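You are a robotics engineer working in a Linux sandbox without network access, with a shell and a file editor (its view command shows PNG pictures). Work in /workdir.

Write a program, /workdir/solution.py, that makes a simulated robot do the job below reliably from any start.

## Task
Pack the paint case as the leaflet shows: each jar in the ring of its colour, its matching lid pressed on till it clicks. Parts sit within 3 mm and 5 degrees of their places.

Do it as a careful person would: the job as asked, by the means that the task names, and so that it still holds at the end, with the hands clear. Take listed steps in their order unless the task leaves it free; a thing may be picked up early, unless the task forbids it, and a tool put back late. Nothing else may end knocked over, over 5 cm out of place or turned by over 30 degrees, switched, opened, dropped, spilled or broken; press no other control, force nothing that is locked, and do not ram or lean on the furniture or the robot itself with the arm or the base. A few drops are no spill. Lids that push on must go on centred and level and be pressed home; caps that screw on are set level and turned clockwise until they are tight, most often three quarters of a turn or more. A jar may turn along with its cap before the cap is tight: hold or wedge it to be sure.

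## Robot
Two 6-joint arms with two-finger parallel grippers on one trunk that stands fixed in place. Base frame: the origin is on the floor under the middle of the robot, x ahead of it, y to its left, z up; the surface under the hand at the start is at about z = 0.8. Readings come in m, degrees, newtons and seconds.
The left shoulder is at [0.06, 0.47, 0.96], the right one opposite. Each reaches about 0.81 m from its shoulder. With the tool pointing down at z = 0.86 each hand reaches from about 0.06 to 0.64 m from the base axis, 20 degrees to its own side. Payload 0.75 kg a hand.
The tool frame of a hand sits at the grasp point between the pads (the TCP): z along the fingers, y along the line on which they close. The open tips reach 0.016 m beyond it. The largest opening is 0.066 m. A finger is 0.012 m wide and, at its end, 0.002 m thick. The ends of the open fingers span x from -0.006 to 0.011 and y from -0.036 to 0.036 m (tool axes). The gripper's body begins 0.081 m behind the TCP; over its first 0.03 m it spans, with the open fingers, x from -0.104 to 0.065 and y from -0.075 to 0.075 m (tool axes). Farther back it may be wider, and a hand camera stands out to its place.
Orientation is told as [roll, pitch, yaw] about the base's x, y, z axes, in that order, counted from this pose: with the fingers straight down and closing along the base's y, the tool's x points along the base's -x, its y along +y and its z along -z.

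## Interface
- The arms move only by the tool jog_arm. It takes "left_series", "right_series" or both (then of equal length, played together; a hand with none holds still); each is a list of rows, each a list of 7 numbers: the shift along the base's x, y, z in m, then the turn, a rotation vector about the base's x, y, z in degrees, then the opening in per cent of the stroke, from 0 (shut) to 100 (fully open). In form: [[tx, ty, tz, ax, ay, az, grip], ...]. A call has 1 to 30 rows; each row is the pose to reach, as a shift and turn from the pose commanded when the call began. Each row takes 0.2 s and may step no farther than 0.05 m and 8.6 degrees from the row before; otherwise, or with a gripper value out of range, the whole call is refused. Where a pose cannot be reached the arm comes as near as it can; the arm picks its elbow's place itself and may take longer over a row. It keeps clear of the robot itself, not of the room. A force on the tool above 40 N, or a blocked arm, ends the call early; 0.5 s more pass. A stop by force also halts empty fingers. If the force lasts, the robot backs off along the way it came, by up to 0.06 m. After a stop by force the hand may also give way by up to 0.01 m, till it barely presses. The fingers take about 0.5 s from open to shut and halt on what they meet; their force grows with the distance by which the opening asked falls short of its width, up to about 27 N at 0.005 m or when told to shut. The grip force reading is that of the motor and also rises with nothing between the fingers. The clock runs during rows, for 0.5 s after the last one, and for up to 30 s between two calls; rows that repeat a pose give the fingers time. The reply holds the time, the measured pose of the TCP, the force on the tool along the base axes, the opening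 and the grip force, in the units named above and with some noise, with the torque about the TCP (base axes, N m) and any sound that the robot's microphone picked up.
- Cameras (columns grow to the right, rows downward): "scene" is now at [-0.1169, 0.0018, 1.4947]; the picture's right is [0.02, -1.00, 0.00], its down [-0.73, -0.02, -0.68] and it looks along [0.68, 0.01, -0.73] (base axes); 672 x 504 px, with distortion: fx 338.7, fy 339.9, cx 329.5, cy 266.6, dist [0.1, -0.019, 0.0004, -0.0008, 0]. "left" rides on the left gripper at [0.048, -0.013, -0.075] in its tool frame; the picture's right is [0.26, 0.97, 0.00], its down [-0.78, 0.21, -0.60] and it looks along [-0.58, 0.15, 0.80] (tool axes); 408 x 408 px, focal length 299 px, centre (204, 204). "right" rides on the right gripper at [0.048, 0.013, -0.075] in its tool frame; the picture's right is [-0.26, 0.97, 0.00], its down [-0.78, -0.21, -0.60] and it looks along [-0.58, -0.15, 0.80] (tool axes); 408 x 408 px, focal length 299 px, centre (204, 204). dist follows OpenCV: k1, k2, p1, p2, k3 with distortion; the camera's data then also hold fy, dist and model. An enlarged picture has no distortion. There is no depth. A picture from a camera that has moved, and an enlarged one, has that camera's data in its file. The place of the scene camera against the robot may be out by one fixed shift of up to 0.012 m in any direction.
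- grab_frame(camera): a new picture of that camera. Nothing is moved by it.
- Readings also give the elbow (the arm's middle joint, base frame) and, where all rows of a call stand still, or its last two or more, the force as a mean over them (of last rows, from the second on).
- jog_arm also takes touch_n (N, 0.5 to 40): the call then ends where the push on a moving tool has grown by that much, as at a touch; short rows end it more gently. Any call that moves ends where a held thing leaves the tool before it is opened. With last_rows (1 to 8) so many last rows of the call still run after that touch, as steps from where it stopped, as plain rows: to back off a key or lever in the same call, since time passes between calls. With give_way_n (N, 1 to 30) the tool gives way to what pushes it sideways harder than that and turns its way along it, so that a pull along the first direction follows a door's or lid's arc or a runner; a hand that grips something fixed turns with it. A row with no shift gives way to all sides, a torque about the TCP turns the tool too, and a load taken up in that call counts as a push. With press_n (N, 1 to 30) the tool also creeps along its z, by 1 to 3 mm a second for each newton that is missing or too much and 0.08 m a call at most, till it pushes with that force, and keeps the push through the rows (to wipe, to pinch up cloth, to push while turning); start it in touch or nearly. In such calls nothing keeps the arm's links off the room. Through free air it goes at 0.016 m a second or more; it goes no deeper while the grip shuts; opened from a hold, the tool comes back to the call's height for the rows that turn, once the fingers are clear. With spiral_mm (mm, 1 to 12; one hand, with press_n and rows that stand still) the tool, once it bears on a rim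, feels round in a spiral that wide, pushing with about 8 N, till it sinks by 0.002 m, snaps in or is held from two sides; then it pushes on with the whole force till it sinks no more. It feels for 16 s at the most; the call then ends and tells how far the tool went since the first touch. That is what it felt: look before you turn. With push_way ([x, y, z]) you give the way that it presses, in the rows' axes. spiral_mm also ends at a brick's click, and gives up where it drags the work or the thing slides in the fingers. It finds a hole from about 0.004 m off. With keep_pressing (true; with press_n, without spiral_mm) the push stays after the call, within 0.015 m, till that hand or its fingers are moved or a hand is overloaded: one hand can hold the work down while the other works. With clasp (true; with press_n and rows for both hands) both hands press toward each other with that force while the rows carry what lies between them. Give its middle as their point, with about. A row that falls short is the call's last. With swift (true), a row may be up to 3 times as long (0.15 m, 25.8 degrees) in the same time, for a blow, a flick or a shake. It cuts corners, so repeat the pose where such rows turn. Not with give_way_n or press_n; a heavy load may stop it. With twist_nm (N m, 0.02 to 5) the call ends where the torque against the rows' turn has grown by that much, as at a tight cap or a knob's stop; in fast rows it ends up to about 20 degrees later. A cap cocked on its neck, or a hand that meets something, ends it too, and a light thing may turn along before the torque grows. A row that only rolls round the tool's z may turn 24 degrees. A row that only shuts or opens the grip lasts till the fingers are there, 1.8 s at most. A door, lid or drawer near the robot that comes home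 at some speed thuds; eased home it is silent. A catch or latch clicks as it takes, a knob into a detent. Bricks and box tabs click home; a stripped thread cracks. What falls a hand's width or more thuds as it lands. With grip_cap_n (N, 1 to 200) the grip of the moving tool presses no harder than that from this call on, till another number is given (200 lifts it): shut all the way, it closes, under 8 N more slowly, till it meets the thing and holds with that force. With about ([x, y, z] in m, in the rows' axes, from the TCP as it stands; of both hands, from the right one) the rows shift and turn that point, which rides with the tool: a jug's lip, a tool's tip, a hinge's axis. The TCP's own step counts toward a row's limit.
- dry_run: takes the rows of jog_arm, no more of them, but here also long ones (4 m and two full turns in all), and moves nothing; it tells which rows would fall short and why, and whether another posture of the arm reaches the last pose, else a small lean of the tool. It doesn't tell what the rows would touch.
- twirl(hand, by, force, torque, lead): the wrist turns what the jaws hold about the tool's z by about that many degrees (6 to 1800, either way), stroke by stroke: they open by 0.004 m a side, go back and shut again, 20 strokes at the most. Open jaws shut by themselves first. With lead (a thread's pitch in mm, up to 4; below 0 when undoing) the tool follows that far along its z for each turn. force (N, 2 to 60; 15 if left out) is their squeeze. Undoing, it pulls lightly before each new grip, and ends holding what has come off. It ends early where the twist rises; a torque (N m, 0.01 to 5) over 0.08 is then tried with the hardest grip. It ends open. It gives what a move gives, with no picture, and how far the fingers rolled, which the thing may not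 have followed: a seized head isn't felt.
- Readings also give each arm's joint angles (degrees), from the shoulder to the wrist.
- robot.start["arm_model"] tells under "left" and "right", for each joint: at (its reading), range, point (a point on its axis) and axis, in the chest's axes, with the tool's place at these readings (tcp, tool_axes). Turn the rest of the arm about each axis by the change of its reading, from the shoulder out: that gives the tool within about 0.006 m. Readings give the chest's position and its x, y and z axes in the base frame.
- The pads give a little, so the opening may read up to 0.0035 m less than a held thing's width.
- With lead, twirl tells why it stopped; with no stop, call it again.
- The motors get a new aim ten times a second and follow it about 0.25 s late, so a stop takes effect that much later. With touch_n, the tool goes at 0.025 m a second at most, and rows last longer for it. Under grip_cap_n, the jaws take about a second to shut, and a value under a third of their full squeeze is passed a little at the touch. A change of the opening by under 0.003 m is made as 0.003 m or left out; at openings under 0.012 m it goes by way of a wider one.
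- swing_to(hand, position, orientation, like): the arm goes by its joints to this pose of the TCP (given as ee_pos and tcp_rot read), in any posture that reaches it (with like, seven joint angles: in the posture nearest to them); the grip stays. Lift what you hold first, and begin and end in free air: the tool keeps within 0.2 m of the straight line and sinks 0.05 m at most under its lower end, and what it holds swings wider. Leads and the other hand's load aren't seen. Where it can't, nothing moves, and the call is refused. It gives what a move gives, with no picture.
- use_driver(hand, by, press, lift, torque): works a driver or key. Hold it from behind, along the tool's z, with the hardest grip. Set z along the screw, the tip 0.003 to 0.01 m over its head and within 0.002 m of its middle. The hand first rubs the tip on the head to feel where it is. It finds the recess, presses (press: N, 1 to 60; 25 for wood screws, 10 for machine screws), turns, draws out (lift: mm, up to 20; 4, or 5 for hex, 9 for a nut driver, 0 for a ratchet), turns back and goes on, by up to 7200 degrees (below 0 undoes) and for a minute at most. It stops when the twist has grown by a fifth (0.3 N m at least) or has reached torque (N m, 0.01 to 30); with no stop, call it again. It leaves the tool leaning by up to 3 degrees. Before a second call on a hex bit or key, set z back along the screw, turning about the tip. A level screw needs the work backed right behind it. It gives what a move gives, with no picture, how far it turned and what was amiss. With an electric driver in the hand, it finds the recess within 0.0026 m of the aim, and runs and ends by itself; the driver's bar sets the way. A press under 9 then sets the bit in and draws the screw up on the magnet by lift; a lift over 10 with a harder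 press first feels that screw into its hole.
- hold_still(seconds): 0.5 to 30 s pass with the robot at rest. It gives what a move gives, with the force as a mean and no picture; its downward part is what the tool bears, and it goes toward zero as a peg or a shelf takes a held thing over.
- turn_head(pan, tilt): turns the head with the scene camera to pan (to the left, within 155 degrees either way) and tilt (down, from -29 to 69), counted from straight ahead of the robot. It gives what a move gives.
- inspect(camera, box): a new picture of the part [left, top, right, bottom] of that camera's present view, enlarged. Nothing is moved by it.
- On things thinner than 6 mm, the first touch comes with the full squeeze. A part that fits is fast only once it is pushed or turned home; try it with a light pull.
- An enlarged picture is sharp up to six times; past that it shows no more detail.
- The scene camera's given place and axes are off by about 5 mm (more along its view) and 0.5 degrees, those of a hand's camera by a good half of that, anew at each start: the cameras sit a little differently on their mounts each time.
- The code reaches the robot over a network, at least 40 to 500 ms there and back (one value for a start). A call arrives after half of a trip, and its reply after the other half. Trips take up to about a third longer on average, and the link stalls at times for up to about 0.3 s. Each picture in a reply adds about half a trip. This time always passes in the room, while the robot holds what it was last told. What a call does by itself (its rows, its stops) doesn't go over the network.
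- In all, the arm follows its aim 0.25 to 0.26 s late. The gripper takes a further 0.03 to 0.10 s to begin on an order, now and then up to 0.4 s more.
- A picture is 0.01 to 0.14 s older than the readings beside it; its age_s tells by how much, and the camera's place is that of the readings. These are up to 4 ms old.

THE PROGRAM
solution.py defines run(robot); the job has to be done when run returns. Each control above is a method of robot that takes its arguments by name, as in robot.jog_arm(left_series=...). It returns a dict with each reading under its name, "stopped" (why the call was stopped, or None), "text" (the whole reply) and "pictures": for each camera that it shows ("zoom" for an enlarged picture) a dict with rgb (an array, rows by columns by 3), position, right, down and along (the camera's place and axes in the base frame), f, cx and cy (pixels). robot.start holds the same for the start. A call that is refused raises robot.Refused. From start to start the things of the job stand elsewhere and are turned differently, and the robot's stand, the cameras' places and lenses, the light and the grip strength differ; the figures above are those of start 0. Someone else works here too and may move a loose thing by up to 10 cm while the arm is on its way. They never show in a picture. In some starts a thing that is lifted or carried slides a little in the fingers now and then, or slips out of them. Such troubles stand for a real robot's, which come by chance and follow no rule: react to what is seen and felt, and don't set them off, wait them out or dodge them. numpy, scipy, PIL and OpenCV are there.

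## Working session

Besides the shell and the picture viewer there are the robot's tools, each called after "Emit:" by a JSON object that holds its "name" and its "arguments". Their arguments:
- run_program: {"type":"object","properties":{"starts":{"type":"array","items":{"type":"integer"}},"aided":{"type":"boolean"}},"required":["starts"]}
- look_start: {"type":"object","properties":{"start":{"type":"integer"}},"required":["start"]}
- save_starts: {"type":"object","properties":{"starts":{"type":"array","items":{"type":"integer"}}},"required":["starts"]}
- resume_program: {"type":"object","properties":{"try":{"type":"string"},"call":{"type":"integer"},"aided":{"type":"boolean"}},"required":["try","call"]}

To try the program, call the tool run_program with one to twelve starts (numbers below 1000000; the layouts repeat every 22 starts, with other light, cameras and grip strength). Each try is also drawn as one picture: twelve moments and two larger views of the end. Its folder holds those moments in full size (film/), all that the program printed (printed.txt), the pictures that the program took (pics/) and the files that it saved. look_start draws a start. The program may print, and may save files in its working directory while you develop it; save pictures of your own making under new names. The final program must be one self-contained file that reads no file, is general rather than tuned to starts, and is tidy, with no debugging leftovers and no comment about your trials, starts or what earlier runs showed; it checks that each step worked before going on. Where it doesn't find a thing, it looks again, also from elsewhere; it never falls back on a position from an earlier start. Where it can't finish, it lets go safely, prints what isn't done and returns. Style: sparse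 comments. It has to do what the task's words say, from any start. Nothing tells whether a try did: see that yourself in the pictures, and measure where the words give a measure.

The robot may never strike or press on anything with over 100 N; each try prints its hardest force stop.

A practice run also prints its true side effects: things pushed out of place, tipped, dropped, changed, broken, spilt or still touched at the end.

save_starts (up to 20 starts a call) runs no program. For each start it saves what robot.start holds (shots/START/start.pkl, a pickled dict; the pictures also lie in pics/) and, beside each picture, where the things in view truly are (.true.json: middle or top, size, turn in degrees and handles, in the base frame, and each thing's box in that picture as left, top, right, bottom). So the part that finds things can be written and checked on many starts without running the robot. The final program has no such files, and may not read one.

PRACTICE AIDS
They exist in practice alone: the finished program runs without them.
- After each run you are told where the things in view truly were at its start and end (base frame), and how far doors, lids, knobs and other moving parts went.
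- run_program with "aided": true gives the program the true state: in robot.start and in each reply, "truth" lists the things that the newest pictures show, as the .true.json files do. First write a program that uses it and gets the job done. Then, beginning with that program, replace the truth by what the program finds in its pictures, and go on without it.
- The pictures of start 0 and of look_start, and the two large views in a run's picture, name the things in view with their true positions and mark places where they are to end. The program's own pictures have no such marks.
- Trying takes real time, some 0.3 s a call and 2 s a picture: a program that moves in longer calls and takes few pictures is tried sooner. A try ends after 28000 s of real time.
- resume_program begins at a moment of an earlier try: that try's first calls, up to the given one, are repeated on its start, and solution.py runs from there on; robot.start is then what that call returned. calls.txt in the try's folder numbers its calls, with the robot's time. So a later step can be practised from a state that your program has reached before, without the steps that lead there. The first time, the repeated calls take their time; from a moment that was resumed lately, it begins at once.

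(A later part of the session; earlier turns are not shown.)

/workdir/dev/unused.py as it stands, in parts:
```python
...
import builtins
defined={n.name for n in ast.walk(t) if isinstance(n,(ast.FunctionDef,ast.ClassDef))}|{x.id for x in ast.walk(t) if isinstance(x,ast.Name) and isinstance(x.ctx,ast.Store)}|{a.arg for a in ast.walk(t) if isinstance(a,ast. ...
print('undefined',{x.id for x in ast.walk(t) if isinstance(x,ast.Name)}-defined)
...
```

```bash
cd /workdir; sed -i "s/'ConvexHull','trouble'/'ConvexHull','KDTree','trouble'/" dev/unused.py; cat src/a_geom.py src/b_shapes.py src/c_models.py
```

```text
"""Packs the paint case: two dividers, four tools, six jars and their lids."""
import copy
import functools
import itertools

import cv2
import numpy as np
from scipy.spatial import ConvexHull, KDTree

MM = 1e-3
DEG = np.pi / 180
TABLE = 0.8
BOARD = 8 * MM
UP = np.array([0.0, 0.0, 1.0])


class Trouble(Exception):
    """A step did not work; the hands are in a state from which it can be tried again."""


# ---------------------------------------------------------------- poses

def unit(v):
    return v / (np.linalg.norm(v, axis=-1, keepdims=True) + 1e-12)


def rot(v):
    return cv2.Rodrigues(np.asarray(v, float))[0]


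def rotvec(R):
    v = np.array([R[2, 1] - R[1, 2], R[0, 2] - R[2, 0], R[1, 0] - R[0, 1]]) / 2
    sine, cosine = np.linalg.norm(v), (np.trace(R) - 1) / 2
    if sine < 1e-6:
        return v if cosine > 0 else cv2.Rodrigues(np.ascontiguousarray(R))[0].ravel()
    return v * np.arctan2(sine, cosine) / sine


def rx(a):
    return rot([a, 0, 0])


def ry(a):
    return rot([0, a, 0])


def rz(a):
    return rot([0, 0, a])


def pose(R=None, p=(0, 0, 0)):
    T = np.eye(4)
    if R is not None:
        T[:3, :3] = R
    T[:3, 3] = p
    return T


def inv(T):
    return pose(T[:3, :3].T, -T[:3, :3].T @ T[:3, 3])


def carry(T, X):
    return X @ T[:3, :3].T + T[:3, 3]


def twist(d):
    return pose(rot(d[3:]), d[:3])


def untwist(T):
    return np.r_[T[:3, 3], rotvec(T[:3, :3])]


def adjoint(T):
    A = np.zeros((6, 6))
    A[:3, :3] = A[3:, 3:] = T[:3, :3]
    A[:3, 3:] = np.cross(np.eye(3), T[:3, 3]) @ T[:3, :3]
    return A


def shifted(T, d):
    T = T.copy()
    T[..., :3, 3] += d
    return T


def raised(T, dz):
    return shifted(T, UP * dz)


def between(A, B, s):
    turn = rotvec(B[:3, :3] @ A[:3, :3].T)
    return pose(rot(turn * s) @ A[:3, :3], A[:3, 3] + (B[:3, 3] - A[:3, 3]) * s)


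def gap(A, B):
    return np.linalg.norm(A[:3, 3] - B[:3, 3]), np.linalg.norm(rotvec(A[:3, :3].T @ B[:3, :3]))


def aligning(a, b):
    """The smallest rotation that takes direction a to direction b."""
    axis = np.cross(a, b)
    return rot(unit(axis) * np.arctan2(np.linalg.norm(axis), a @ b))


def tilt(T):
    return np.arccos(np.clip(T[2, 2], -1, 1))


def heading(v):
    return np.arctan2(v[1], v[0])


def wrap(a):
    return (a + np.pi) % (2 * np.pi) - np.pi


def spread(shift, turn):
    return np.diag(np.r_[np.broadcast_to(shift, 3), np.broadcast_to(turn, 3)] ** 2)


def ramp(x, lo, hi):
    return np.clip((x - lo) / (hi - lo), 0, 1)


# ---------------------------------------------------------------- colours and shapes

# hue (middle and half width, degrees), saturation and value ranges
PAINTS = {
    'red': (2, 11, .45, 1.2, .14, 1.2), 'yellow': (44, 8, .58, 1.2, .22, 1.2),
    'lemon': (51, 13, .42, 1.2, .30, 1.2), 'green': (132, 28, .32, 1.2, .10, 1.2),
    'blue': (229, 18, .30, 1.2, .12, 1.2), 'white': (0, 200, -1, .20, .37, 1.2),
    'black': (0, 200, -1, .48, -1, .32), 'jet': (0, 200, -1, .48, -1, .32),
    'neck': (0, 200, -1, .22, .26, 1.2), 'grey': (0, 200, -1, .24, .16, .80),
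    'teal': (145, 45, .14, .62, .12, 1.2), 'pink': (14, 14, .12, .48, .18, 1.2),
    'amber': (22, 7, .65, 1.2, .15, 1.2), 'walnut': (17, 13, .16, .76, .07, .40),
    'birch': (38, 6, .30, .62, .22, 1.2), 'beech': (28, 7, .46, .88, .13, 1.2),
    'china': (0, 200, -1, .34, .22, 1.2), 'pine': (160, 40, .15, .70, .04, .30),
    'wood': (34, 13, .22, .70, .30, 1.2), 'lit birch': (42, 10, .22, .44, .20, 1.2),
    'any': (0, 200, -1, 2, -1, 2),
}
PAINT = {name: i for i, name in enumerate(PAINTS)}
PAINT_TABLE = np.array(list(PAINTS.values()), np.float32)
OUTSIDE = -1
GREY = np.array([.57, .56, .52])


def likeness(hsv, paint):
    """How well colours fit a paint, from 0 to 1."""
    hue, width, s0, s1, v0, v1 = np.moveaxis(PAINT_TABLE[paint], -1, 0)
    h, s, v = np.moveaxis(hsv, -1, 0)
    off = np.abs((h - hue + 180) % 360 - 180)
    # In glare, a yellow lid turns pale and a black one grey.
    if np.any(glare := paint == PAINT['lemon']):
        s = s + .14 * glare * ramp(h, 42, 47)
    fits = (ramp(off, width + 5, width - 1) * ramp(s, s0 - .10, s0 + .02) * ramp(s, s1 + .10, s1 - .02)
            * ramp(v, v0 - .08, v0 + .02) * ramp(v, v1 + .10, v1 - .02))
    if np.any(glare := paint == PAINT['jet']):
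        fits = np.maximum(fits, glare * ramp(s, .3, .2) * ramp(v, .72, .6) * np.where(abs(h - 210) < 50, .8, .4))
    return fits


class Shape:
    """A rigid shape, held as samples of its edges and its skin and as solids that hide things."""

    def __init__(self, pitch=2 * MM, rounding=0.0):
        self.pitch, self.rounding = pitch, rounding
        self.creases, self.patches, self.cones, self.blocks, self.hulls, self.turned = [], [], [], [], [], []

    def add_edge(self, P, along, n1, n2, d1, d2, paint1, paint2, weight):
        cols = [np.broadcast_to(v, P.shape) for v in (P, along, n1, n2, d1, d2)]
        self.creases.append(np.hstack(cols + [np.tile([PAINT[paint1], PAINT[paint2], weight], (len(P), 1))]))

    def add_skin(self, P, normal, paint, weight=1):
        self.patches.append(np.hstack([P, np.broadcast_to(normal, P.shape),
                                       np.tile([PAINT[paint], weight], (len(P), 1))]))

    def steps(self, length, pitch=None):
        n = max(1, int(round(length / (pitch or self.pitch))))
        return ((np.arange(n) + .5) / n)[:, None]

    def line(self, a, b, n1, n2, paint1, paint2=None, weight=1, convex=True):
        a, b, n1, n2 = (np.array(v, float) for v in (a, b, n1, n2))
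        a, b, side = a * MM, b * MM, -1 if convex else 1
        self.add_edge(a + (b - a) * self.steps(np.linalg.norm(b - a)), unit(b - a), n1, n2,
                      side * unit(n2 - n1 * (n1 @ n2)), side * unit(n1 - n2 * (n1 @ n2)),
                      paint1, paint2 or paint1, weight)
        return self

    def block(self, lo, hi, paint=None, edges=False):
        lo, hi, E = np.array(lo, float), np.array(hi, float), np.eye(3)
        inset = self.rounding / MM
        self.blocks.append(((lo + .4 * inset) * MM, (hi - .4 * inset) * MM))
        for i, side in itertools.product(range(3), (0, 1)) if paint else ():
            j, k = (i + 1) % 3, (i + 2) % 3
            n, base = E[i] * (2 * side - 1), lo + E[i] * (hi - lo) * side
            U, V = np.meshgrid(*(self.steps((hi - lo)[m] * MM, 2.5 * self.pitch) for m in (j, k)))
            self.add_skin((base + (np.outer(U, E[j]) + np.outer(V, E[k])) * (hi - lo)) * MM, n, paint)
            for other in (0, 1) if edges else ():
                n2 = E[j] * (2 * other - 1)
                a = base + E[j] * (hi - lo) * other - (n + n2) * inset
                self.line(a + E[k] * inset, a + E[k] * (hi - lo - inset), n, n2, paint, weight=.3 if inset else 1)
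        return self

    def lathe(self, profile, at=(0, 0), solid=True):
        """Profile rows: radius, height, paint and weight of the face that follows, weight of the crease."""
        at = np.r_[at, 0] * MM
        pts = np.array([row[:2] for row in profile], float) * MM
        ways = unit(np.diff(pts, axis=0))
        for i, (r, z) in enumerate(pts[:-1]):
            paint, trust, crease = profile[i][2:]
            if r > 0 and i > 0:
                a = 2 * np.pi * self.steps(2 * np.pi * r)
                out = np.hstack([np.cos(a), np.sin(a), 0 * a])
                (r1, z1), (r2, z2) = ways[i - 1], ways[i]
                self.add_edge(at + out * r + UP * z, np.cross(UP, out), out * z1 - UP * r1, out * z2 - UP * r2,
                              -out * r1 - UP * z1, out * r2 + UP * z2, profile[i - 1][2], paint, crease)
            length = np.linalg.norm(pts[i + 1] - pts[i])
            rings = pts[i] + (pts[i + 1] - pts[i]) * self.steps(length, 2 * self.pitch)
            for radius, height in rings if paint != 'any' else ():
                a = 2 * np.pi * self.steps(2 * np.pi * radius, 2 * self.pitch)
                out = np.hstack([np.cos(a), np.sin(a), 0 * a])
                self.add_skin(at + out * radius + UP * height, out * ways[i, 1] - UP * ways[i, 0], paint,
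                              trust * length / len(rings) / (2 * self.pitch))
            if ways[i, 1] > .15 and solid:
                for radius, height in pts[i] + (pts[i + 1] - pts[i]) * self.steps(length):
                    self.cones.append([radius, height, ways[i, 1], -ways[i, 0], PAINT[paint], trust])
        if solid:
            rising = np.r_[True, np.diff(np.maximum.accumulate(pts[:, 1])) > 0]
            rising = rising | np.r_[rising[1:], False]
            self.turned = pts[rising][1:] + np.outer(np.arange(rising.sum() - 1), [0, 1e-7])
        return self

    def hull(self, corners):
        self.hulls.append(ConvexHull(np.array(corners) * MM).equations)
        return self

    def done(self):
        self.creases = np.vstack(self.creases)
        self.patches = np.random.default_rng(0).permutation(np.vstack(self.patches + [np.zeros((0, 8))]))
        self.cones = np.array(self.cones).reshape(-1, 6)
        self.cloud = np.vstack([self.creases[:, :3], self.patches[:, :3]])
        self.lo, self.hi = self.cloud.min(0), self.cloud.max(0)
        self.middle, self.radius = (self.lo + self.hi) / 2, np.linalg.norm(self.hi - self.lo) / 2
        self.round = len(self.turned) > 0
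        self.paints = np.unique(self.patches[:, 6]).astype(int)
        return self

    def topped(self, paint):
        """Gives the faces that look upward a paint of their own."""
        for rows, normal, column in ((self.patches, 5, 6), (self.creases, 8, 18), (self.creases, 11, 19)):
            rows[rows[:, normal] > .5, column] = PAINT[paint]
        self.paints = np.unique(self.patches[:, 6]).astype(int)
        return self

    def edges(self, eye):
        """Rows of point, tangent, way inward, paint inside, paint outside, weight, step of the normal."""
        P, along, n1, n2, d1, d2 = np.split(self.creases[:, :18], 6, axis=1)
        p1, p2, weight = self.creases[:, 18:].T
        sight = unit(eye - P)
        c1, c2 = (n1 * sight).sum(1), (n2 * sight).sum(1)
        both = (c1 > 0) & (c2 > 0)
        first = np.where(both, c1 > c2, c1 > 0)[:, None]
        if self.rounding:
            grazing = n1 * abs(c2[:, None]) + n2 * abs(c1[:, None])
            P = P + self.rounding * unit(np.where(both[:, None], n1 + n2, grazing))
        rows = np.column_stack([
            P, along, np.where(first, d1, d2), np.where(first[:, 0], p1, p2),
            np.where(both, np.where(first[:, 0], p2, p1), OUTSIDE), np.where(both, weight, 1),
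            np.where(first, n1 - n2, n2 - n1) * both[:, None]])
        rows = rows[((c1 > 0) | (c2 > 0)) & (rows[:, 11] > 0)]
        r, z, nr, nz, paint, trust = self.cones.T
        cosine = (r - nz * (eye[2] - z) / nr) / (np.hypot(eye[0], eye[1]) + 1e-9)
        for side in (1, -1):
            a = heading(eye) + side * np.arccos(np.clip(cosine, -1, 1))
            out = np.c_[np.cos(a), np.sin(a), 0 * a]
            rim = np.column_stack([out * r[:, None] + np.outer(z, UP), np.outer(nr, UP) - out * nz[:, None],
                                   -out * nr[:, None] - np.outer(nz, UP), paint, 0 * a + OUTSIDE, trust, 0 * out])
            rows = np.vstack([rows, rim[abs(cosine) < .98]])
        return rows

    def hides(self, X, eye, slack):
        """Whether the lines from the points X to the eye pass through the shape, grown by -slack."""
        ray = eye - X
        ray = np.where(abs(ray) < 1e-9, 1e-9, ray)

        def span(lo, hi):
            a, b = (lo + slack - X) / ray, (hi - slack - X) / ray
            return np.maximum(np.minimum(a, b).max(1), 0), np.minimum(np.maximum(a, b).min(1), 1)

        hidden = np.zeros(len(X), bool)
        for lo, hi in self.blocks:
            hidden |= np.less(*span(lo, hi))
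        for planes in self.hulls:
            rate = ray @ planes[:, :3].T
            t = -(X @ planes[:, :3].T + planes[:, 3] + slack) / np.where(abs(rate) < 1e-12, 1e-12, rate)
            hidden |= np.where(rate < 0, t, 0).max(1).clip(0) < np.where(rate >= 0, t, 1).min(1)
        if self.round:
            t0, t1 = span(self.lo, self.hi)
            near = np.flatnonzero(t0 < t1)
            t = t0[near, None] + (t1 - t0)[near, None] * np.linspace(0, 1, 24) ** 1.5
            Y = X[near, None] + ray[near, None] * t[..., None]
            limit = np.interp(Y[..., 2], self.turned[:, 1], self.turned[:, 0])
            hidden[near] |= (np.hypot(Y[..., 0], Y[..., 1]) < limit - slack).any(1)
        return hidden


# The case's frame: x along it toward the compartments, y away from its label; in mm.
RIM, FLOOR, INSERT, GROOVE = 35, 9, 24.5, 3.6
RINGS = {'white': (-120, 32), 'yellow': (-62, 32), 'red': (-4, 32),
         'green': (-120, -32), 'blue': (-62, -32), 'black': (-4, -32)}
BAYS = {'muller': (62, 35), 'bottle': (124, 35), 'cup': (62, -35), 'soap': (124, -35)}
CROSSING = 93


def case_shape():
    s = Shape(2.5 * MM)
    X, Y, Z = np.eye(3)
    for colour, at in RINGS.items():
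        s.lathe([(27, INSERT, 'grey', 1, 0), (25, INSERT, colour, 1, 1), (19.2, INSERT, 'any', 0, 0),
                 (18.6, INSERT)], at, solid=False)
    s.block((-160, -75, 0), (160, 75, FLOOR)).block((-152, -67, 0), (26, 67, INSERT))
    s.block((-160, -75, 0), (-152, 75, RIM)).block((26, -67, 0), (30, 67, RIM)).block((156, -75, 0), (160, 75, RIM))
    for v in (-1, 1):
        s.block((-160, min(71 * v, 75 * v), 0), (160, max(71 * v, 75 * v), RIM))
        s.line((-160, 75 * v, RIM), (160, 75 * v, RIM), Z, Y * v, 'beech')
        s.line((160 * v, -75, RIM), (160 * v, 75, RIM), Z, X * v, 'beech')
        s.line((-152, 67 * v, INSERT), (26, 67 * v, INSERT), Z, -Y * v, 'grey', 'beech', .5, convex=False)
        s.line((-150, 67 * v, RIM), (24, 67 * v, RIM), Z, -Y * v, 'beech')
        s.line((-63 + 89 * v, -65, RIM), (-63 + 89 * v, 65, RIM), Z, -X * v, 'beech')
        for w in (-1, 1):
            s.line((160 * w, 75 * v, 2), (160 * w, 75 * v, RIM), X * w, Y * v, 'beech', weight=.3)
            u0, u1, far = CROSSING + GROOVE * w, CROSSING + 59 * w, 160 if w > 0 else -160
            s.block((min(u0, far), min(67 * v, 71 * v), 0), (max(u0, far), max(67 * v, 71 * v), RIM))
            s.line((u0, 67 * v, RIM), (u1, 67 * v, RIM), Z, -Y * v, 'beech')
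            s.line((u0, 67 * v, FLOOR), (u1, 67 * v, FLOOR), Z, -Y * v, 'beech', weight=.5, convex=False)
            s.line((u0, 67 * v, RIM), (u0, 71 * v, RIM), Z, -X * w, 'beech')
            s.line((u0, 67 * v, FLOOR + 2), (u0, 67 * v, RIM), -Y * v, -X * w, 'beech', weight=.5)
            v0, v1, u2 = GROOVE * v, 67 * v, CROSSING + 63 * w
            s.block((min(u1, u2), min(v0, v1), 0), (max(u1, u2), max(v0, v1), RIM))
            s.line((u1, v0, RIM), (u1, v1, RIM), Z, -X * w, 'beech')
            s.line((u1, v0, FLOOR), (u1, v1, FLOOR), Z, -X * w, 'beech', weight=.5, convex=False)
            s.line((u1, v0, RIM), (u2, v0, RIM), Z, -Y * v, 'beech')
            s.line((u1, v0, FLOOR + 2), (u1, v0, RIM), -X * w, -Y * v, 'beech', weight=.5)
    return s.done()


def divider_shape(length, paint, top, notch_up):
    s = Shape()
    X, Y, Z = np.eye(3)
    h, t, notch, face = length / 2, 2.82, 3.9, 1 if notch_up else -1
    mouth, back = 20 + 20 * face, 20 - 20 * face
    s.block((-notch, -t, min(20, back)), (notch, t, max(20, back)), paint)
    for u in (-1, 1):
        s.block((min(u * notch, u * h), -t, 0), (max(u * notch, u * h), t, 40), paint)
        s.line((-h, t * u, back), (h, t * u, back), -Z * face, Y * u, paint)
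        s.line((-notch, t * u, 20), (notch, t * u, 20), Z * face, Y * u, paint)
        s.line((u * h, -t, back), (u * h, t, back), -Z * face, X * u, paint)
        s.line((u * h, -t, mouth), (u * h, t, mouth), Z * face, X * u, paint)
        s.line((u * notch, -t, mouth), (u * notch, t, mouth), Z * face, -X * u, paint)
        for v in (-1, 1):
            s.line((u * notch, t * v, mouth), (u * h, t * v, mouth), Z * face, Y * v, paint)
            s.line((u * h, t * v, 0), (u * h, t * v, 40), X * u, Y * v, paint, weight=.4)
            s.line((u * notch, t * v, 20), (u * notch, t * v, mouth), -X * u, Y * v, paint, weight=.4)
    return s.done().topped(top)


def jar_shape(c):
    return Shape().lathe([(0, 0, c, 1, 0), (17, 0, c, .3, 0), (17.9, 1, c, .4, 0), (17.9, 36, c, 1, 0),
                          (16.1, 37.9, 'neck', 1, 1), (16.1, 45.5, 'neck', 1, 0), (15.6, 46, 'neck', 1, 0),
                          (13.7, 46, c, 1, .3 if c == 'white' else 1), (0, 46)]).done()


def lid_shape(c):
    top = {'yellow': 'lemon', 'black': 'jet'}.get(c, c)
    return Shape().lathe([(0, 0, c, 1, 0), (18.85, 0, c, .4, .5), (18.85, 11.6, c, 1, .1), (18, 12.6, top, 1, .65),
                          (0, 12.6)]).done()


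def muller_shape():
    return Shape().lathe([(r, z, 'teal', 1, 0) for r, z in (
        (0, 0), (21.3, 0), (22.6, 1.5), (22.6, 11.4), (11, 26.9), (11, 52.2), (13.8, 57.7), (14.6, 62), (13.7, 66.5),
        (11.5, 70.8), (8, 73.1), (0, 73.1))]).done()


def bottle_shape():
    body = [(0, 0, .5), (20, 0, .3), (21.4, 2, .4), (21.2, 50, 1), (19.9, 54, 1), (15.6, 60, 1), (9, 66, 1)]
    return Shape().lathe([(r, z, 'amber', trust, 0) for r, z, trust in body] + [
        (9, 70, 'black', 1, 0), (10.8, 70, 'black', 1, 1), (10.8, 85.2, 'black', 1, 0), (9.8, 86.2, 'black', 1, 0),
        (0, 86.2)]).done()


def cup_shape():
    return Shape().lathe([(0, 0, 'china', 1, 0), (20.5, 0, 'china', .6, 0), (21.5, 1.5, 'china', .7, 0),
                          (23, 55, 'white', 1, 1), (20, 55, 'any', 1, 1), (19.9, 50)]).done()


def soap_shape():
    return Shape(rounding=2.8 * MM).block((-21, -21, 0), (21, 21, 58), 'pink', edges=True).done()


def mill_shape():
    return Shape(4 * MM).lathe([(0, 0, 'pine', 1, 0), (64, 0, 'pine', 1, 0), (64, 12, 'pine', 1, 0),
                                (40, 12.1, 'any', 0, 0), (40, 36, 'any', 0, 0), (57.5, 45, 'white', 1, 0),
                                (33, 45.1, 'any', 0, 0), (32, 80, 'any', 0, 0), (28, 80.1, 'any', 0, 0),
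                                (28, 112, 'amber', .5, 0), (16, 112.1, 'any', 0, 0), (16, 170, 'any', 0, 0),
                                (0, 170)]).done()


def rack_shape():
    s = Shape(5 * MM)
    for k in range(6):
        s.block((-119, -97 + 34.5 * k, 90), (119, -75.5 + 34.5 * k, 100), 'birch', edges=True)
    for u in (-112, 98):
        s.block((u, -97, 0), (u + 14, 97, 90), 'birch', edges=True)
    return s.done()


# A finger in the tool's frame, y counted from its pad: rows of z, least and most x, least and most y.
FINGER = np.array([(16, -1.2, 8.6, 0, 1.7), (-35, -19.5, 19.5, 4, 23.5)])
KNUCKLE = np.array([(-37, -18, 20, 5, 24), (-45, -20, 26, 6, 28), (-56, -21, 27, 6, 29), (-80, -21, 20, 6, 29)])
HAND = [((-32, -75, -104), (34, 75, -79)), ((34, -26, -98), (66, 26, -70)), ((-112, -24, -140), (-55, 24, -86)),
        ((-55, -26, -215), (34, 26, -104))]
PINCH, FINGERTIP = np.array([3.7, 0, 11]) * MM, np.array([3.7, 0, 16]) * MM


def corners(rows, side, width):
    return np.array([(x, side * (width / MM / 2 + y), z) for z, *rest in rows for x in rest[:2] for y in rest[2:]])


def finger_shape(width):
    s = Shape()
    for side in (-1, 1):
        s.hull(corners(FINGER, side, width)).hull(corners(KNUCKLE, side, width))
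        b, _, a, c, B, D, A, C = corners([FINGER[0], (-35, -19.1, 19.2, 4.8, 22.8)], side, width)
        inward, near, far = np.array([0, -side, 0]), unit(np.cross(A - a, C - a)), unit(np.cross(B - b, D - b))
        near, far, out = near * np.sign(near[0]), -far * np.sign(far[0]), unit(np.cross(C - c, D - c))
        s.line(c, C, near, out * np.sign(out[1]) * side, 'black').line(b, B, far, inward, 'black')
        s.line(a, b, UP, inward, 'black').line(a, c, UP, near, 'black')
    return s.done()


def solid(boxes):
    s = Shape(6 * MM)
    for lo, hi in boxes:
        s.block(lo, hi, 'black', edges=True)
    return s.done()


HAND_SHAPE = solid(HAND)
LINK_SHAPE = solid([((-35, -35, -20), (35, 35, 320))])


def hand_points(width):
    """Points on the outside of the gripper, the fingertips' first."""
    rows = [FINGER[0] + (FINGER[1] - FINGER[0]) * s for s in (0, .1, .22, .36, .52, .74, 1)] + list(KNUCKLE[1:3])
    rings = [corners([row], side, width) for row in rows for side in (-1, 1)]
    rings += [(ring + ring[[1, 3, 0, 2]]) / 2 for ring in rings[4:]]
    faces = [np.array(list(itertools.product(*(np.linspace(a, b, int((b - a) / 18) + 2) for a, b in zip(lo, hi)))))
             for lo, hi in HAND]
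    faces = [f[(f[:, 2] == hi[2]) | ((f[:, 0] == lo[0]) | (f[:, 0] == hi[0])) & (abs(f[:, 1]) == hi[1])]
             for f, (lo, hi) in zip(faces, HAND)]
    return np.vstack(rings + faces) * MM
```

```bash
cd /workdir; cat src/d_vision.py src/e_belief.py src/g_find.py
```

```text
# ---------------------------------------------------------------- pictures

def camera_pose(shot):
    U, _, V = np.linalg.svd(np.array([shot['right'], shot['down'], shot['along']], float).T)
    return pose(U @ V, shot['position'])


def sample(image, uv):
    uv = (uv - .5).astype(np.float32)
    flat = uv.reshape(-1, 1, 2) if uv.ndim == 2 else uv
    out = cv2.remap(image, flat, None, cv2.INTER_LINEAR, borderMode=cv2.BORDER_REPLICATE)
    return out[:, 0] if uv.ndim == 2 else out


def slopes(image):
    """How the light changes to the right and downward."""
    light = np.sqrt(image + .03)
    return [cv2.Sobel(light, cv2.CV_32F, *way, scale=1 / 8) for way in ((1, 0), (0, 1))]


def edginess(rgb):
    """At half size, how much an image shows an edge across each of eight directions."""
    dx, dy = slopes(rgb)
    xx, xy, yy = ((a * b).sum(2) for a, b in ((dx, dx), (dx, dy), (dy, dy)))
    angles = np.arange(8, dtype=np.float32) * np.pi / 8
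    across = (c * c * xx + 2 * c * s * xy + s * s * yy for c, s in zip(np.cos(angles), np.sin(angles)))
    return np.array([cv2.dilate(g / (g + .018 ** 2) * (xx + yy < 1.2 * g), None)[::2, ::2] for g in across])


def developed(rgb, gain):
    """Balanced colours from 0 to about 1. Where warm colours are burnt out, the red that was lost is made good."""
    rgb = (rgb / 255).astype(np.float32)
    red, green, blue = np.moveaxis(rgb, -1, 0)
    red += .35 * np.maximum(green - blue, 0) * ramp(red, .94, .99) * ramp(green, .75, .95)
    return rgb * (gain + (gain.max() - gain) * ramp(rgb.min(2, keepdims=True), .85, .98)).astype(np.float32)


def stitch(shots, gain):
    """Joins pictures of one camera at one scale and one exposure; gives the whole, its focal length and centre."""
    f = float(np.median([s['f'] for s in shots]))
    boxes = np.array([(np.r_[0, 0, s['rgb'].shape[1::-1]] - 2 * [s['cx'], s['cy']]) * f / s['f'] for s in shots])
    corner = boxes[:, :2].min(0)
    size = tuple(round(v) for v in boxes[:, 2:].max(0) - corner)
    whole, filled, tile = np.zeros(size[::-1] + (3,), np.float32), np.zeros(size[::-1], bool), None
    middles = (boxes[:, :2] + boxes[:, 2:]) / 2 - corner
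    for i in np.argsort(np.linalg.norm(middles - np.array(size) / 2, axis=1)):
        s, k = shots[i], f / shots[i]['f']
        M = np.c_[np.eye(2) * k, (.5 - np.array([s['cx'], s['cy']])) * k - corner - .5]
        tile = cv2.warpAffine(developed(s['rgb'], gain), M, size, dst=tile)
        area = cv2.warpAffine(np.ones(s['rgb'].shape[:2], np.float32), M, size) > .999
        shared = area & filled
        if shared.sum() > 200:
            tile *= whole[shared].mean() / tile[shared].mean()
        np.copyto(whole, tile, where=(area & ~filled)[..., None])
        filled |= area
    return whole, f, -corner


class Picture:
    """An undistorted picture, made of one shot or more; arm is the arm that carries its camera, if any."""

    def __init__(self, shots, gain, arm=None):
        self.shots, self.arm = shots, arm
        rgb, self.f, self.centre = stitch(shots, gain)
        self.rgb = cv2.GaussianBlur(rgb, (0, 0), .8, dst=rgb)
        self.size = np.array(self.rgb.shape[1::-1])
        self.coarse = cv2.cvtColor(self.rgb[::2, ::2].copy(), cv2.COLOR_RGB2HSV)

    def project(self, X):
        return X[..., :2] / np.maximum(X[..., 2:], 1e-3) * self.f + self.centre

    def ray(self, uv):
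        d = (np.asarray(uv) - self.centre) / self.f
        return unit(np.concatenate([d, np.ones(d.shape[:-1] + (1,))], -1))

    def holds(self, uv, margin=3):
        return ((uv > margin) & (uv < self.size - margin)).all(-1)

    def colour(self, uv):
        ij = np.clip(uv.astype(int), 0, self.size - 1)
        rgb = self.rgb[ij[..., 1], ij[..., 0]]
        return cv2.cvtColor(rgb.reshape(1, -1, 3), cv2.COLOR_RGB2HSV).reshape(rgb.shape) if rgb.size else rgb

    def gradient(self, uv):
        """The slopes of the light at these pixels, as a mean over their first axis."""
        left, top = corner = np.clip(uv.min((0, 1, 2)).astype(int) - 3, 0, self.size - 3)
        right, bottom = np.maximum(uv.max((0, 1, 2)).astype(int) + 4, corner + 3)
        return [sum(sample(g, at - corner) for at in uv) / len(uv) for g in slopes(self.rgb[top:bottom, left:right])]

    def ridges(self):
        """Edginess against that of the surroundings. It is worked out in bands, to spare memory."""
        bands = [edginess(self.rgb[max(top - 2, 0):top + 66])[:, int(top > 0):][:, :32]
                 for top in range(0, self.size[1], 64)]
        return [cv2.GaussianBlur(m, (0, 0), 1.2) - cv2.GaussianBlur(m, (0, 0), 8) for m in map(np.vstack, zip(*bands))]

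    def blend(self, uv):
        return cv2.cvtColor(sample(self.rgb, uv), cv2.COLOR_RGB2HSV)


class Sight:
    """A shape as one picture should show it. Poses are in the camera's frame."""

    def __init__(self, pic, shape, up, screens=()):
        self.pic, self.shape, self.up, self.screens = pic, shape, up, screens

    def seen(self, T, P):
        X = carry(T, P)
        ok = (X[:, 2] > .02) & self.pic.holds(self.pic.project(X))
        ok[ok] = ~self.shape.hides(P[ok], inv(T)[:3, 3], .4 * MM)
        for shape, S, slack in self.screens:
            back = inv(S)
            ok[ok] = ~shape.hides(carry(back, X[ok]), back[:3, 3], slack)
        return ok

    def outline(self, T, most=500):
        """The edge samples in view, their pixels, and their outward normals in the picture."""
        E = self.shape.edges(inv(T)[:3, 3])
        E = E[self.seen(T, E[:, :3])]
        uv = self.pic.project(carry(T, E[:, :3]))
        along, inward = (self.pic.project(carry(T, E[:, :3] + E[:, k:k + 3] * 1e-4)) - uv for k in (3, 6))
        normal = unit(along[:, ::-1] * [1, -1])
        normal *= np.where((normal * inward).sum(1) > 0, -1, 1)[:, None]
        scale = np.linalg.norm(along, axis=1) * self.shape.pitch / 1e-4
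        E[:, 11] *= np.minimum(scale / 2.5, 1)
        keep = slice(None) if len(E) <= most else np.linspace(0, len(E) - 1, most).astype(int)
        return E[keep], uv[keep], normal[keep]

    def skin(self, T, most=600):
        S = self.shape.patches
        facing = (S[:, 3:6] * unit(inv(T)[:3, 3] - S[:, :3])).sum(1)
        keep = np.flatnonzero(facing > .15)[:most]
        S, facing = S[keep], facing[keep]
        ok = self.seen(T, S[:, :3])
        return self.pic.project(carry(T, S[ok, :3])), S[ok, 6].astype(int), S[ok, 7] * facing[ok]

    def jacobian(self, T, P, normal):
        X = carry(T, P)
        row = np.c_[normal, -(normal * X[:, :2]).sum(1) / X[:, 2]] * self.pic.f / X[:, 2:] @ T[:3, :3]
        return np.c_[row, np.cross(P, row)]

    def candidates(self, T, E, uv, normal, reach):
        """The likeliest edges along each normal: their offsets in pixels and their merit."""
        pic = self.pic
        t = np.arange(-np.ceil(reach) - 1, np.ceil(reach) + 1.1, .5)
        across, along = normal[:, None], normal[:, None, ::-1] * [1, -1]
        pts = uv[:, None] + across * t[:, None]
        dx, dy = pic.gradient(np.array([pts + along * k for k in (-1.2, 0, 1.2)]))
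        slope = dx * across[..., :1] + dy * across[..., 1:]
        g = np.linalg.norm(slope, axis=2)
        askew = np.linalg.norm(dx * along[..., :1] + dy * along[..., 1:], axis=2)
        inside, outside = E[:, 9:10].astype(int), E[:, 10:11].astype(int)
        within, beyond = pic.blend(pts - across * 1.8), pic.blend(pts + across * 1.8)
        fits = np.maximum(likeness(within, inside), likeness(pic.blend(pts - across * 3.5), inside) * .8)
        merit = g ** 2 / (g ** 2 + .012 ** 2) * ramp(askew / (g + 1e-6), .9, .35) * (.3 + .7 * fits)
        merit *= np.where(outside == OUTSIDE, 1 - .3 * likeness(beyond, inside), .3 + .7 * likeness(beyond, outside))
        # Of two faces of one stuff, the one that looks upward is the brighter.
        step = (E[:, 12:15] @ T[:3, :3].T @ self.up)[:, None]
        alike = (inside == outside) | (np.maximum(inside, outside) == PAINT['lit birch'])
        merit *= np.where(alike & (abs(step) > .4) & (slope.sum(2) * step > 0), .15, 1)
        merit *= .5 + .5 * g / (cv2.dilate(g.astype(np.float32), np.ones((1, 13), np.uint8)) + 1e-6)
        a, b, c = g[:, :-2], g[:, 1:-1], g[:, 2:]
        merit = (merit * pic.holds(pts, 2))[:, 1:-1] * ((b > a) & (b >= c))
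        where = t[1:-1] + .25 * (a - c) / np.minimum(a - 2 * b + c, -1e-9)
        best = np.argsort(-merit, axis=1)[:, :2 + int(reach / 4)]
        merit = np.take_along_axis(merit, best, 1)
        return np.take_along_axis(where, best, 1) * (merit > 0), merit

    def doubt(self, T, cov):
        """How many pixels the shape may lie from where it is expected."""
        P = np.repeat(self.shape.cloud[::40], 2, 0)
        P = P[self.pic.holds(self.pic.project(carry(T, P)), -60) & (carry(T, P)[:, 2] > .02)]
        J = self.jacobian(T, P, np.tile(np.eye(2), (len(P) // 2, 1)))
        return np.sqrt(np.percentile(np.einsum('ni,ij,nj->n', J, cov, J), 80)) if len(P) else 0.0

    def hunt(self, T0, cov):
        """A rough twist of T0 that lays the shape on its colours."""
        rng, pic, S = np.random.default_rng(0), self.pic, self.shape.patches
        S = S[(S[:, 3:6] * unit(inv(T0)[:3, 3] - S[:, :3])).sum(1) > .2][:300]
        paints, index = np.unique(S[:, 6].astype(int), return_inverse=True)
        paint_maps = [m - np.sqrt(m.mean()) * .5 for m in (likeness(pic.coarse, paint) for paint in paints)]
        root, doubt = np.linalg.cholesky(cov).T, self.doubt(T0, cov)

        def cover(steps, maps):
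            uv = pic.project(carry(T0, S[:, :3] + steps[:, None, :3] + np.cross(steps[:, None, 3:], S[:, :3])))
            ij = np.clip(uv.astype(int), 0, pic.size - 1) // 2
            return (maps[index, ij[..., 1], ij[..., 0]] * pic.holds(uv)) @ S[:, 7] / S[:, 7].sum()

        steps = rng.standard_normal((3000, 6)) @ root * 1.3
        for scale in (.4, .25, .15, .08, .04, 0):
            blurred = np.array([cv2.GaussianBlur(m, (0, 0), .7 + doubt * scale / 3) for m in paint_maps])
            score = np.concatenate([cover(some, blurred) for some in np.split(steps, len(steps) // 200)])
            score -= .001 * ((steps @ np.linalg.inv(root)) ** 2).sum(1)
            best = steps[np.argsort(-score)[:20]]
            steps = np.repeat(best, 40, 0) + rng.standard_normal((800, 6)) @ root * scale
        return best[0]

    def fit(self, T0, cov, start=None, widest=22):
        """The twist of T0 that best lays the shape on the picture, its information, and the share confirmed."""
        prior = np.linalg.inv(cov)
        d = np.zeros(6) if start is None else start
        for stage in range(4):
            T = T0 @ twist(d)
            E, uv, normal = self.outline(T, 500 if stage else 260)
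            if len(E) < 15:
                return d, np.zeros((6, 6)), 0.0
            J, weight = self.jacobian(T, E[:, :3], normal), E[:, 11]
            doubt = np.sqrt(np.percentile(np.einsum('ni,ij,nj->n', J, cov, J), 80))
            reach = np.clip(2.7 * doubt + 1, 3, widest) if stage == 0 else (4, 2.5, 2)[stage - 1]
            where, merit = self.candidates(T, E, uv, normal, reach)
            trust = min(1, 24 / weight.sum())
            steps = np.zeros((1, 6))

            def votes(sigma):
                return merit * np.exp(-.5 * ((where - (steps @ J.T)[..., None]) / sigma) ** 2)

            def worth(sigma):
                return (np.log(votes(sigma).sum(2) + .08) @ weight * trust
                        - .5 * np.einsum('ki,ij,kj->k', d + steps, prior, d + steps))

            sigmas = (1.2, .8, .6) if stage == 1 else (.7, .5, .5)
            if stage == 0:
                rng = np.random.default_rng(0)
                steps = rng.standard_normal((int(60 + 25 * reach), 6)) @ np.linalg.cholesky(cov).T
                steps *= np.linspace(0, 1.4, len(steps))[:, None] ** .5
                wide = max(1.2, reach / 5)
                steps = steps[np.argsort(-worth(wide))[:14]]
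                sigmas = np.geomspace(wide, 1, 7)
            for sigma in sigmas:
                v = votes(sigma)
                v /= v.sum(2, keepdims=True) + .08
                w = weight * trust / sigma ** 2
                info = np.einsum('kn,ni,nj->kij', v.sum(2) * w, J, J, optimize=True)
                steps = np.linalg.solve(info + prior, (((v * where).sum(2) * w) @ J - d @ prior)[..., None])[..., 0]
            best = int(np.argmax(worth(sigmas[-1])))
            d = untwist(twist(d) @ twist(steps[best]))
        blur = np.hypot(.25, .12 * MM * self.pic.f / np.linalg.norm(T[:3, 3]))
        share = np.minimum(votes(.9)[0].sum(1) / .5, 1) @ weight / weight.sum()
        return d, info[0] * (.5 / blur) ** 2 * .6, float(share)

    def locate(self, T, cov, far=12, asides=()):
        """Like fit; the shape is also sought at shifts along its y and, if it may be far pixels off, by its colours."""
        doubt = self.doubt(T, cov)
        starts = [np.r_[0, y, 0, 0, 0, 0] for y in asides] + ([self.hunt(T, cov)] if doubt > far else [])
        fits = [self.fit(T, cov, start) for start in [None] + starts]
        if doubt > 3:
            fits = [self.fit(T, cov, d, widest=4) for d, _, _ in fits]
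        return max(fits, key=lambda f: f[2] * self.painted(T @ twist(f[0])) ** .5)

    def spilt(self, T):
        """The share of the outline beyond which the shape's colour goes on."""
        E, uv, normal = self.outline(T)
        outer = (E[:, 10] == OUTSIDE) & (E[:, 9] != PAINT['any'])
        return likeness(self.pic.colour(uv + 6 * normal), E[:, 9].astype(int)) @ outer / (outer.sum() + 1e-9)

    def reversed(self, T):
        """How much a vessel seems to lie end for end: a mouth has shade in it, and a bottom is evenly lit."""
        facing = unit(inv(T)[:3, 3] - self.shape.middle)[2]
        disc = np.mgrid[-1:1:15j, -1:1:15j].reshape(2, -1).T
        disc = disc[np.hypot(*disc.T) <= 1] * self.shape.hi[0] * .72
        uv = self.pic.project(carry(T, np.c_[disc, np.full(len(disc), self.shape.hi[2] * (facing > 0))]))
        dark, bright = np.percentile(self.pic.colour(uv)[:, 2], [8, 92])
        even = ramp(dark / (bright + 1e-6), .55, .8)
        return ramp(abs(facing), .1, .3) * (even if facing > 0 else 1 - even)

    def painted(self, T, shaded=False):
        """The share of the skin in view that has its colour; in the shade, it may be half as bright."""
        uv, paint, weight = self.skin(T)
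        hsv = self.pic.colour(uv)
        return max(float(likeness(hsv * [1, 1, gain], paint) @ weight / (weight.sum() + 1e-9))
                   for gain in (1, 2)[:1 + shaded])


# ---------------------------------------------------------------- what is believed

class Belief:
    """One Kalman filter over the errors of the cameras, the arms and the things, six numbers each."""
    SIZE = 6 * 32

    def __init__(self):
        self.P = np.zeros((self.SIZE, self.SIZE))
        self.parts = []

    def origin(self):
        return np.eye(4), np.zeros((6, self.SIZE))

    def relate(self, eye, body):
        """The pose of one frame in another, and how its twist depends on the errors."""
        H = adjoint(inv(body[0])) @ (body[1] - eye[1])
        return inv(eye[0]) @ body[0], H, H @ self.P @ H.T + 1e-12 * np.eye(6)

    def learn(self, H, S, d, info, floor):
        blur = np.linalg.inv(np.eye(6) + info @ floor)
        prior = np.linalg.inv(S)
        after = np.linalg.inv(prior + blur @ info)
        K = self.P @ H.T @ prior
        change = K @ after @ blur @ (prior + info) @ d
        self.P -= K @ (S - after) @ K.T
        self.P = (self.P + self.P.T) / 2
        for part in self.parts:
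            part.value = part.value @ twist(change[part.span])


class Part:
    """An uncertain pose within a belief. A frame is a pose with its Jacobian."""

    def __init__(self, belief, value, cov):
        self.belief, self.span = belief, slice(6 * len(belief.parts), 6 * len(belief.parts) + 6)
        belief.parts.append(self)
        self.value = None
        self.reset(value, cov)

    def fade(self, keep, cov):
        P = self.belief.P
        P[self.span] *= keep
        P[:, self.span] *= keep
        P[self.span, self.span] += cov

    def reset(self, value, cov):
        self.value = value
        self.fade(0, cov)

    def loosen(self, shift, turn):
        self.fade(1, spread(shift, turn))

    def after(self, frame):
        T, J = frame[0] @ self.value, frame[1].copy()
        J[:, self.span] += adjoint(T)
        return T, J


class Thing(Part):
    """A loose thing. Its pose is kept relative to its holder: a hand, the case, or nothing."""

    def __init__(self, belief, name, shape, turns=0, grips=()):
        super().__init__(belief, None, np.zeros((6, 6)))
        self.name, self.shape, self.grips, self.turns = name, shape, grips, turns
        self.kind = name.split()[-1] if ' ' in name else 'tool' if grips else name
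        self.value, self.holder, self.known = np.eye(4), None, False
        self.checked, self.handled, self.fast = False, False, False
        self.last, self.hints, self.refuted, self.shunned, self.bumps = None, [], [], [], []

    def frame(self):
        return self.after(self.holder.frame() if self.holder else self.belief.origin())

    @property
    def pose(self):
        return (self.holder.pose if self.holder else np.eye(4)) @ self.value

    @property
    def upright(self):
        return tilt(self.pose) < (15 if self.kind == 'divider' else 6) * DEG

    def put(self, T, cov, holder=None):
        self.holder, self.known = holder, True
        self.reset(inv(holder.pose) @ T if holder else T, cov)

    def forget(self, refuted=False):
        self.last, self.hints, self.holder, self.known = self.pose[:2, 3], [], None, False
        if refuted:
            self.refuted.append(self.last)


# ---------------------------------------------------------------- finding things

def find_rings(pic, eye):
    """The pose of the case that best puts its six rings on rings of their colours."""
    step = 3 * MM
    x, y = np.meshgrid(np.arange(.15, .8, step), np.arange(-.6, .6, step), indexing='ij')
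    hsv = pic.colour(pic.project(carry(inv(eye), np.stack([x, y, 0 * x + TABLE + INSERT * MM], -1))))
    ring = abs(np.hypot(*np.mgrid[-10:11, -10:11]) * step - 22 * MM) < 3 * MM
    kernel = ring / ring.sum() - ~ring / (~ring).sum()
    maps = {c: cv2.filter2D(likeness(hsv, PAINT[c]), -1, kernel) for c in RINGS}
    found = []
    for yaw in np.arange(0, 360, 2) * DEG:
        total = sum(np.roll(maps[c], -np.rint(rz(yaw)[:2, :2] @ at * MM / step).astype(int), (0, 1))
                    for c, at in RINGS.items())
        found.append((total.max(), yaw, total.argmax()))
    _, yaw, k = max(found)
    return pose(rz(yaw), (x.flat[k], y.flat[k], TABLE))


def postures(thing, yaw):
    """The ways in which a thing may rest, in groups of equal lean; the first group is for a rough search."""
    step = 8 * MM / thing.shape.radius
    if not thing.grips:
        return 2 * [[rz(yaw + a) for a in ([0] if thing.shape.round else np.arange(-3, 4) * step)]]
    turns = np.arange(0, 2 * np.pi / thing.turns, step) if thing.turns else [0]
    upright = [rz(a) for a in turns]
    if thing.kind == 'divider':
        fallen = [[R @ rx(sign * lean * DEG) for sign in (1, -1) for R in upright]
                  for lean in (25, 50, 72, 90) if thing.last is not None]
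        return [upright + [R for group in fallen[-1:] for R in group[:len(upright)]], upright] + fallen
    fallen = [[rz(2 * np.pi * k / n) @ rx(lean * DEG) @ R for k in range(n) for R in (upright if lean < 45 else [rz(0)])]
              for lean, n in [(20, 6), (52, 8), (90, 12)][:2 if thing.kind == 'lid' else 3]]
    return [upright + sum(fallen, [])[-12::3], upright] + fallen


def resting(shape, R, xy, ground):
    """The pose of a shape turned by R, with its middle over xy and its lowest point on the ground."""
    return pose(R, np.r_[xy - (R @ shape.middle)[:2], ground - (shape.cloud @ R[2]).min()])


class Search:
    """Slides templates of a shape over a picture, in which what is accounted for counts little."""

    def __init__(self, pic, eye, shape, taken, stray, ground):
        self.pic, self.eye, self.shape, self.stray, self.ground = pic, eye, shape, stray, ground
        paints = [cv2.GaussianBlur(likeness(pic.coarse, p), (0, 0), 1) for p in shape.paints]
        self.maps = np.array(paints + pic.ridges)
        self.maps[:len(paints), taken > 0], self.maps[len(paints):, taken > 0] = .28, .15
        self.sight = Sight(pic, shape, eye[2, :3])

    def seeds(self, places):
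        """The places around which there is enough of the shape's paint."""
        skin = self.shape.patches[self.shape.patches[:, 5] > -.5]
        paint = self.maps[np.bincount(np.searchsorted(self.shape.paints, skin[:, 6]), skin[:, 7]).argmax()]
        paint = cv2.dilate(cv2.GaussianBlur(paint, (0, 0), 5), np.ones((51, 51), np.uint8))
        X = carry(inv(self.eye), np.c_[places, np.full(len(places), TABLE + self.shape.middle[2])])
        uv = self.pic.project(X)
        return places[self.pic.holds(uv) & (X[:, 2] > .05) & (sample(paint, uv / 2) > .3)]

    def match(self, R, xy, reach):
        """The best score of a posture within reach of a place, and its pose."""
        pic, shape = self.pic, self.shape
        T = inv(self.eye) @ resting(shape, R, xy, self.ground(xy))
        E, edge, normal = self.sight.outline(T, 90)
        skin, paint, weight = self.sight.skin(T, 70)
        if len(E) < 20 or len(skin) < 10:
            return 0.0, self.eye @ T
        outer = (E[:, 10] == OUTSIDE) * E[:, 11] * np.isin(E[:, 9], shape.paints)
        way = np.rint(np.arctan2(normal[:, 1], normal[:, 0]) * 8 / np.pi).astype(int) % 8
        layer = np.r_[np.searchsorted(shape.paints, np.r_[paint, E[:, 9] * (outer > 0)]), len(shape.paints) + way]
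        weight = np.r_[weight / weight.sum(), -.5 * outer / (outer.sum() + 1e-9), 2.5 * E[:, 11] / E[:, 11].sum()]
        centre = carry(T, shape.middle)
        n = int(reach * pic.f / centre[2] / 4) + 1
        steps = np.arange(-n, n + 1) * 2
        j, i = (np.clip(np.rint(v / 2).astype(int)[:, None] + steps, 0, size - 1)
                for v, size in zip(np.r_[skin, edge + normal * 6, edge].T, self.maps.shape[:0:-1]))
        score = np.tensordot(weight, self.maps[layer[:, None, None], i[:, :, None], j[:, None]], 1)
        row, column = np.unravel_index(score.argmax(), score.shape)
        ray = self.eye[:3, :3] @ pic.ray(pic.project(centre) + 2 * steps[[column, row]])
        way = self.eye[:3, :3] @ centre
        B = shifted(self.eye @ T, ray * way[2] / ray[2] - way)
        return float(score.max()) - 3 * self.stray(B), B

    def candidates(self, places, few, *groups):
        def best(Rs, xy, reach):
            return max((self.match(R, xy, reach) for R in Rs), key=lambda m: m[0])

        spots, rough = [], [best(few, xy, 44 * MM) for xy in self.seeds(places)]
        for _, T in sorted(rough, key=lambda m: -m[0]):
            xy = carry(T, self.shape.middle)[:2]
            if len(spots) < 5 and all(np.linalg.norm(xy - other) > 20 * MM for other in spots):
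                spots.append(xy)
        spots += [xy + (dx, 0) for xy in spots[:1] for dx in (-.033, .033)]
        found = sorted((best(Rs, xy, 18 * MM) for xy in spots for Rs in groups), key=lambda m: -m[0])
        return [T for score, T in found[:7] if score > found[0][0] - .8]
```

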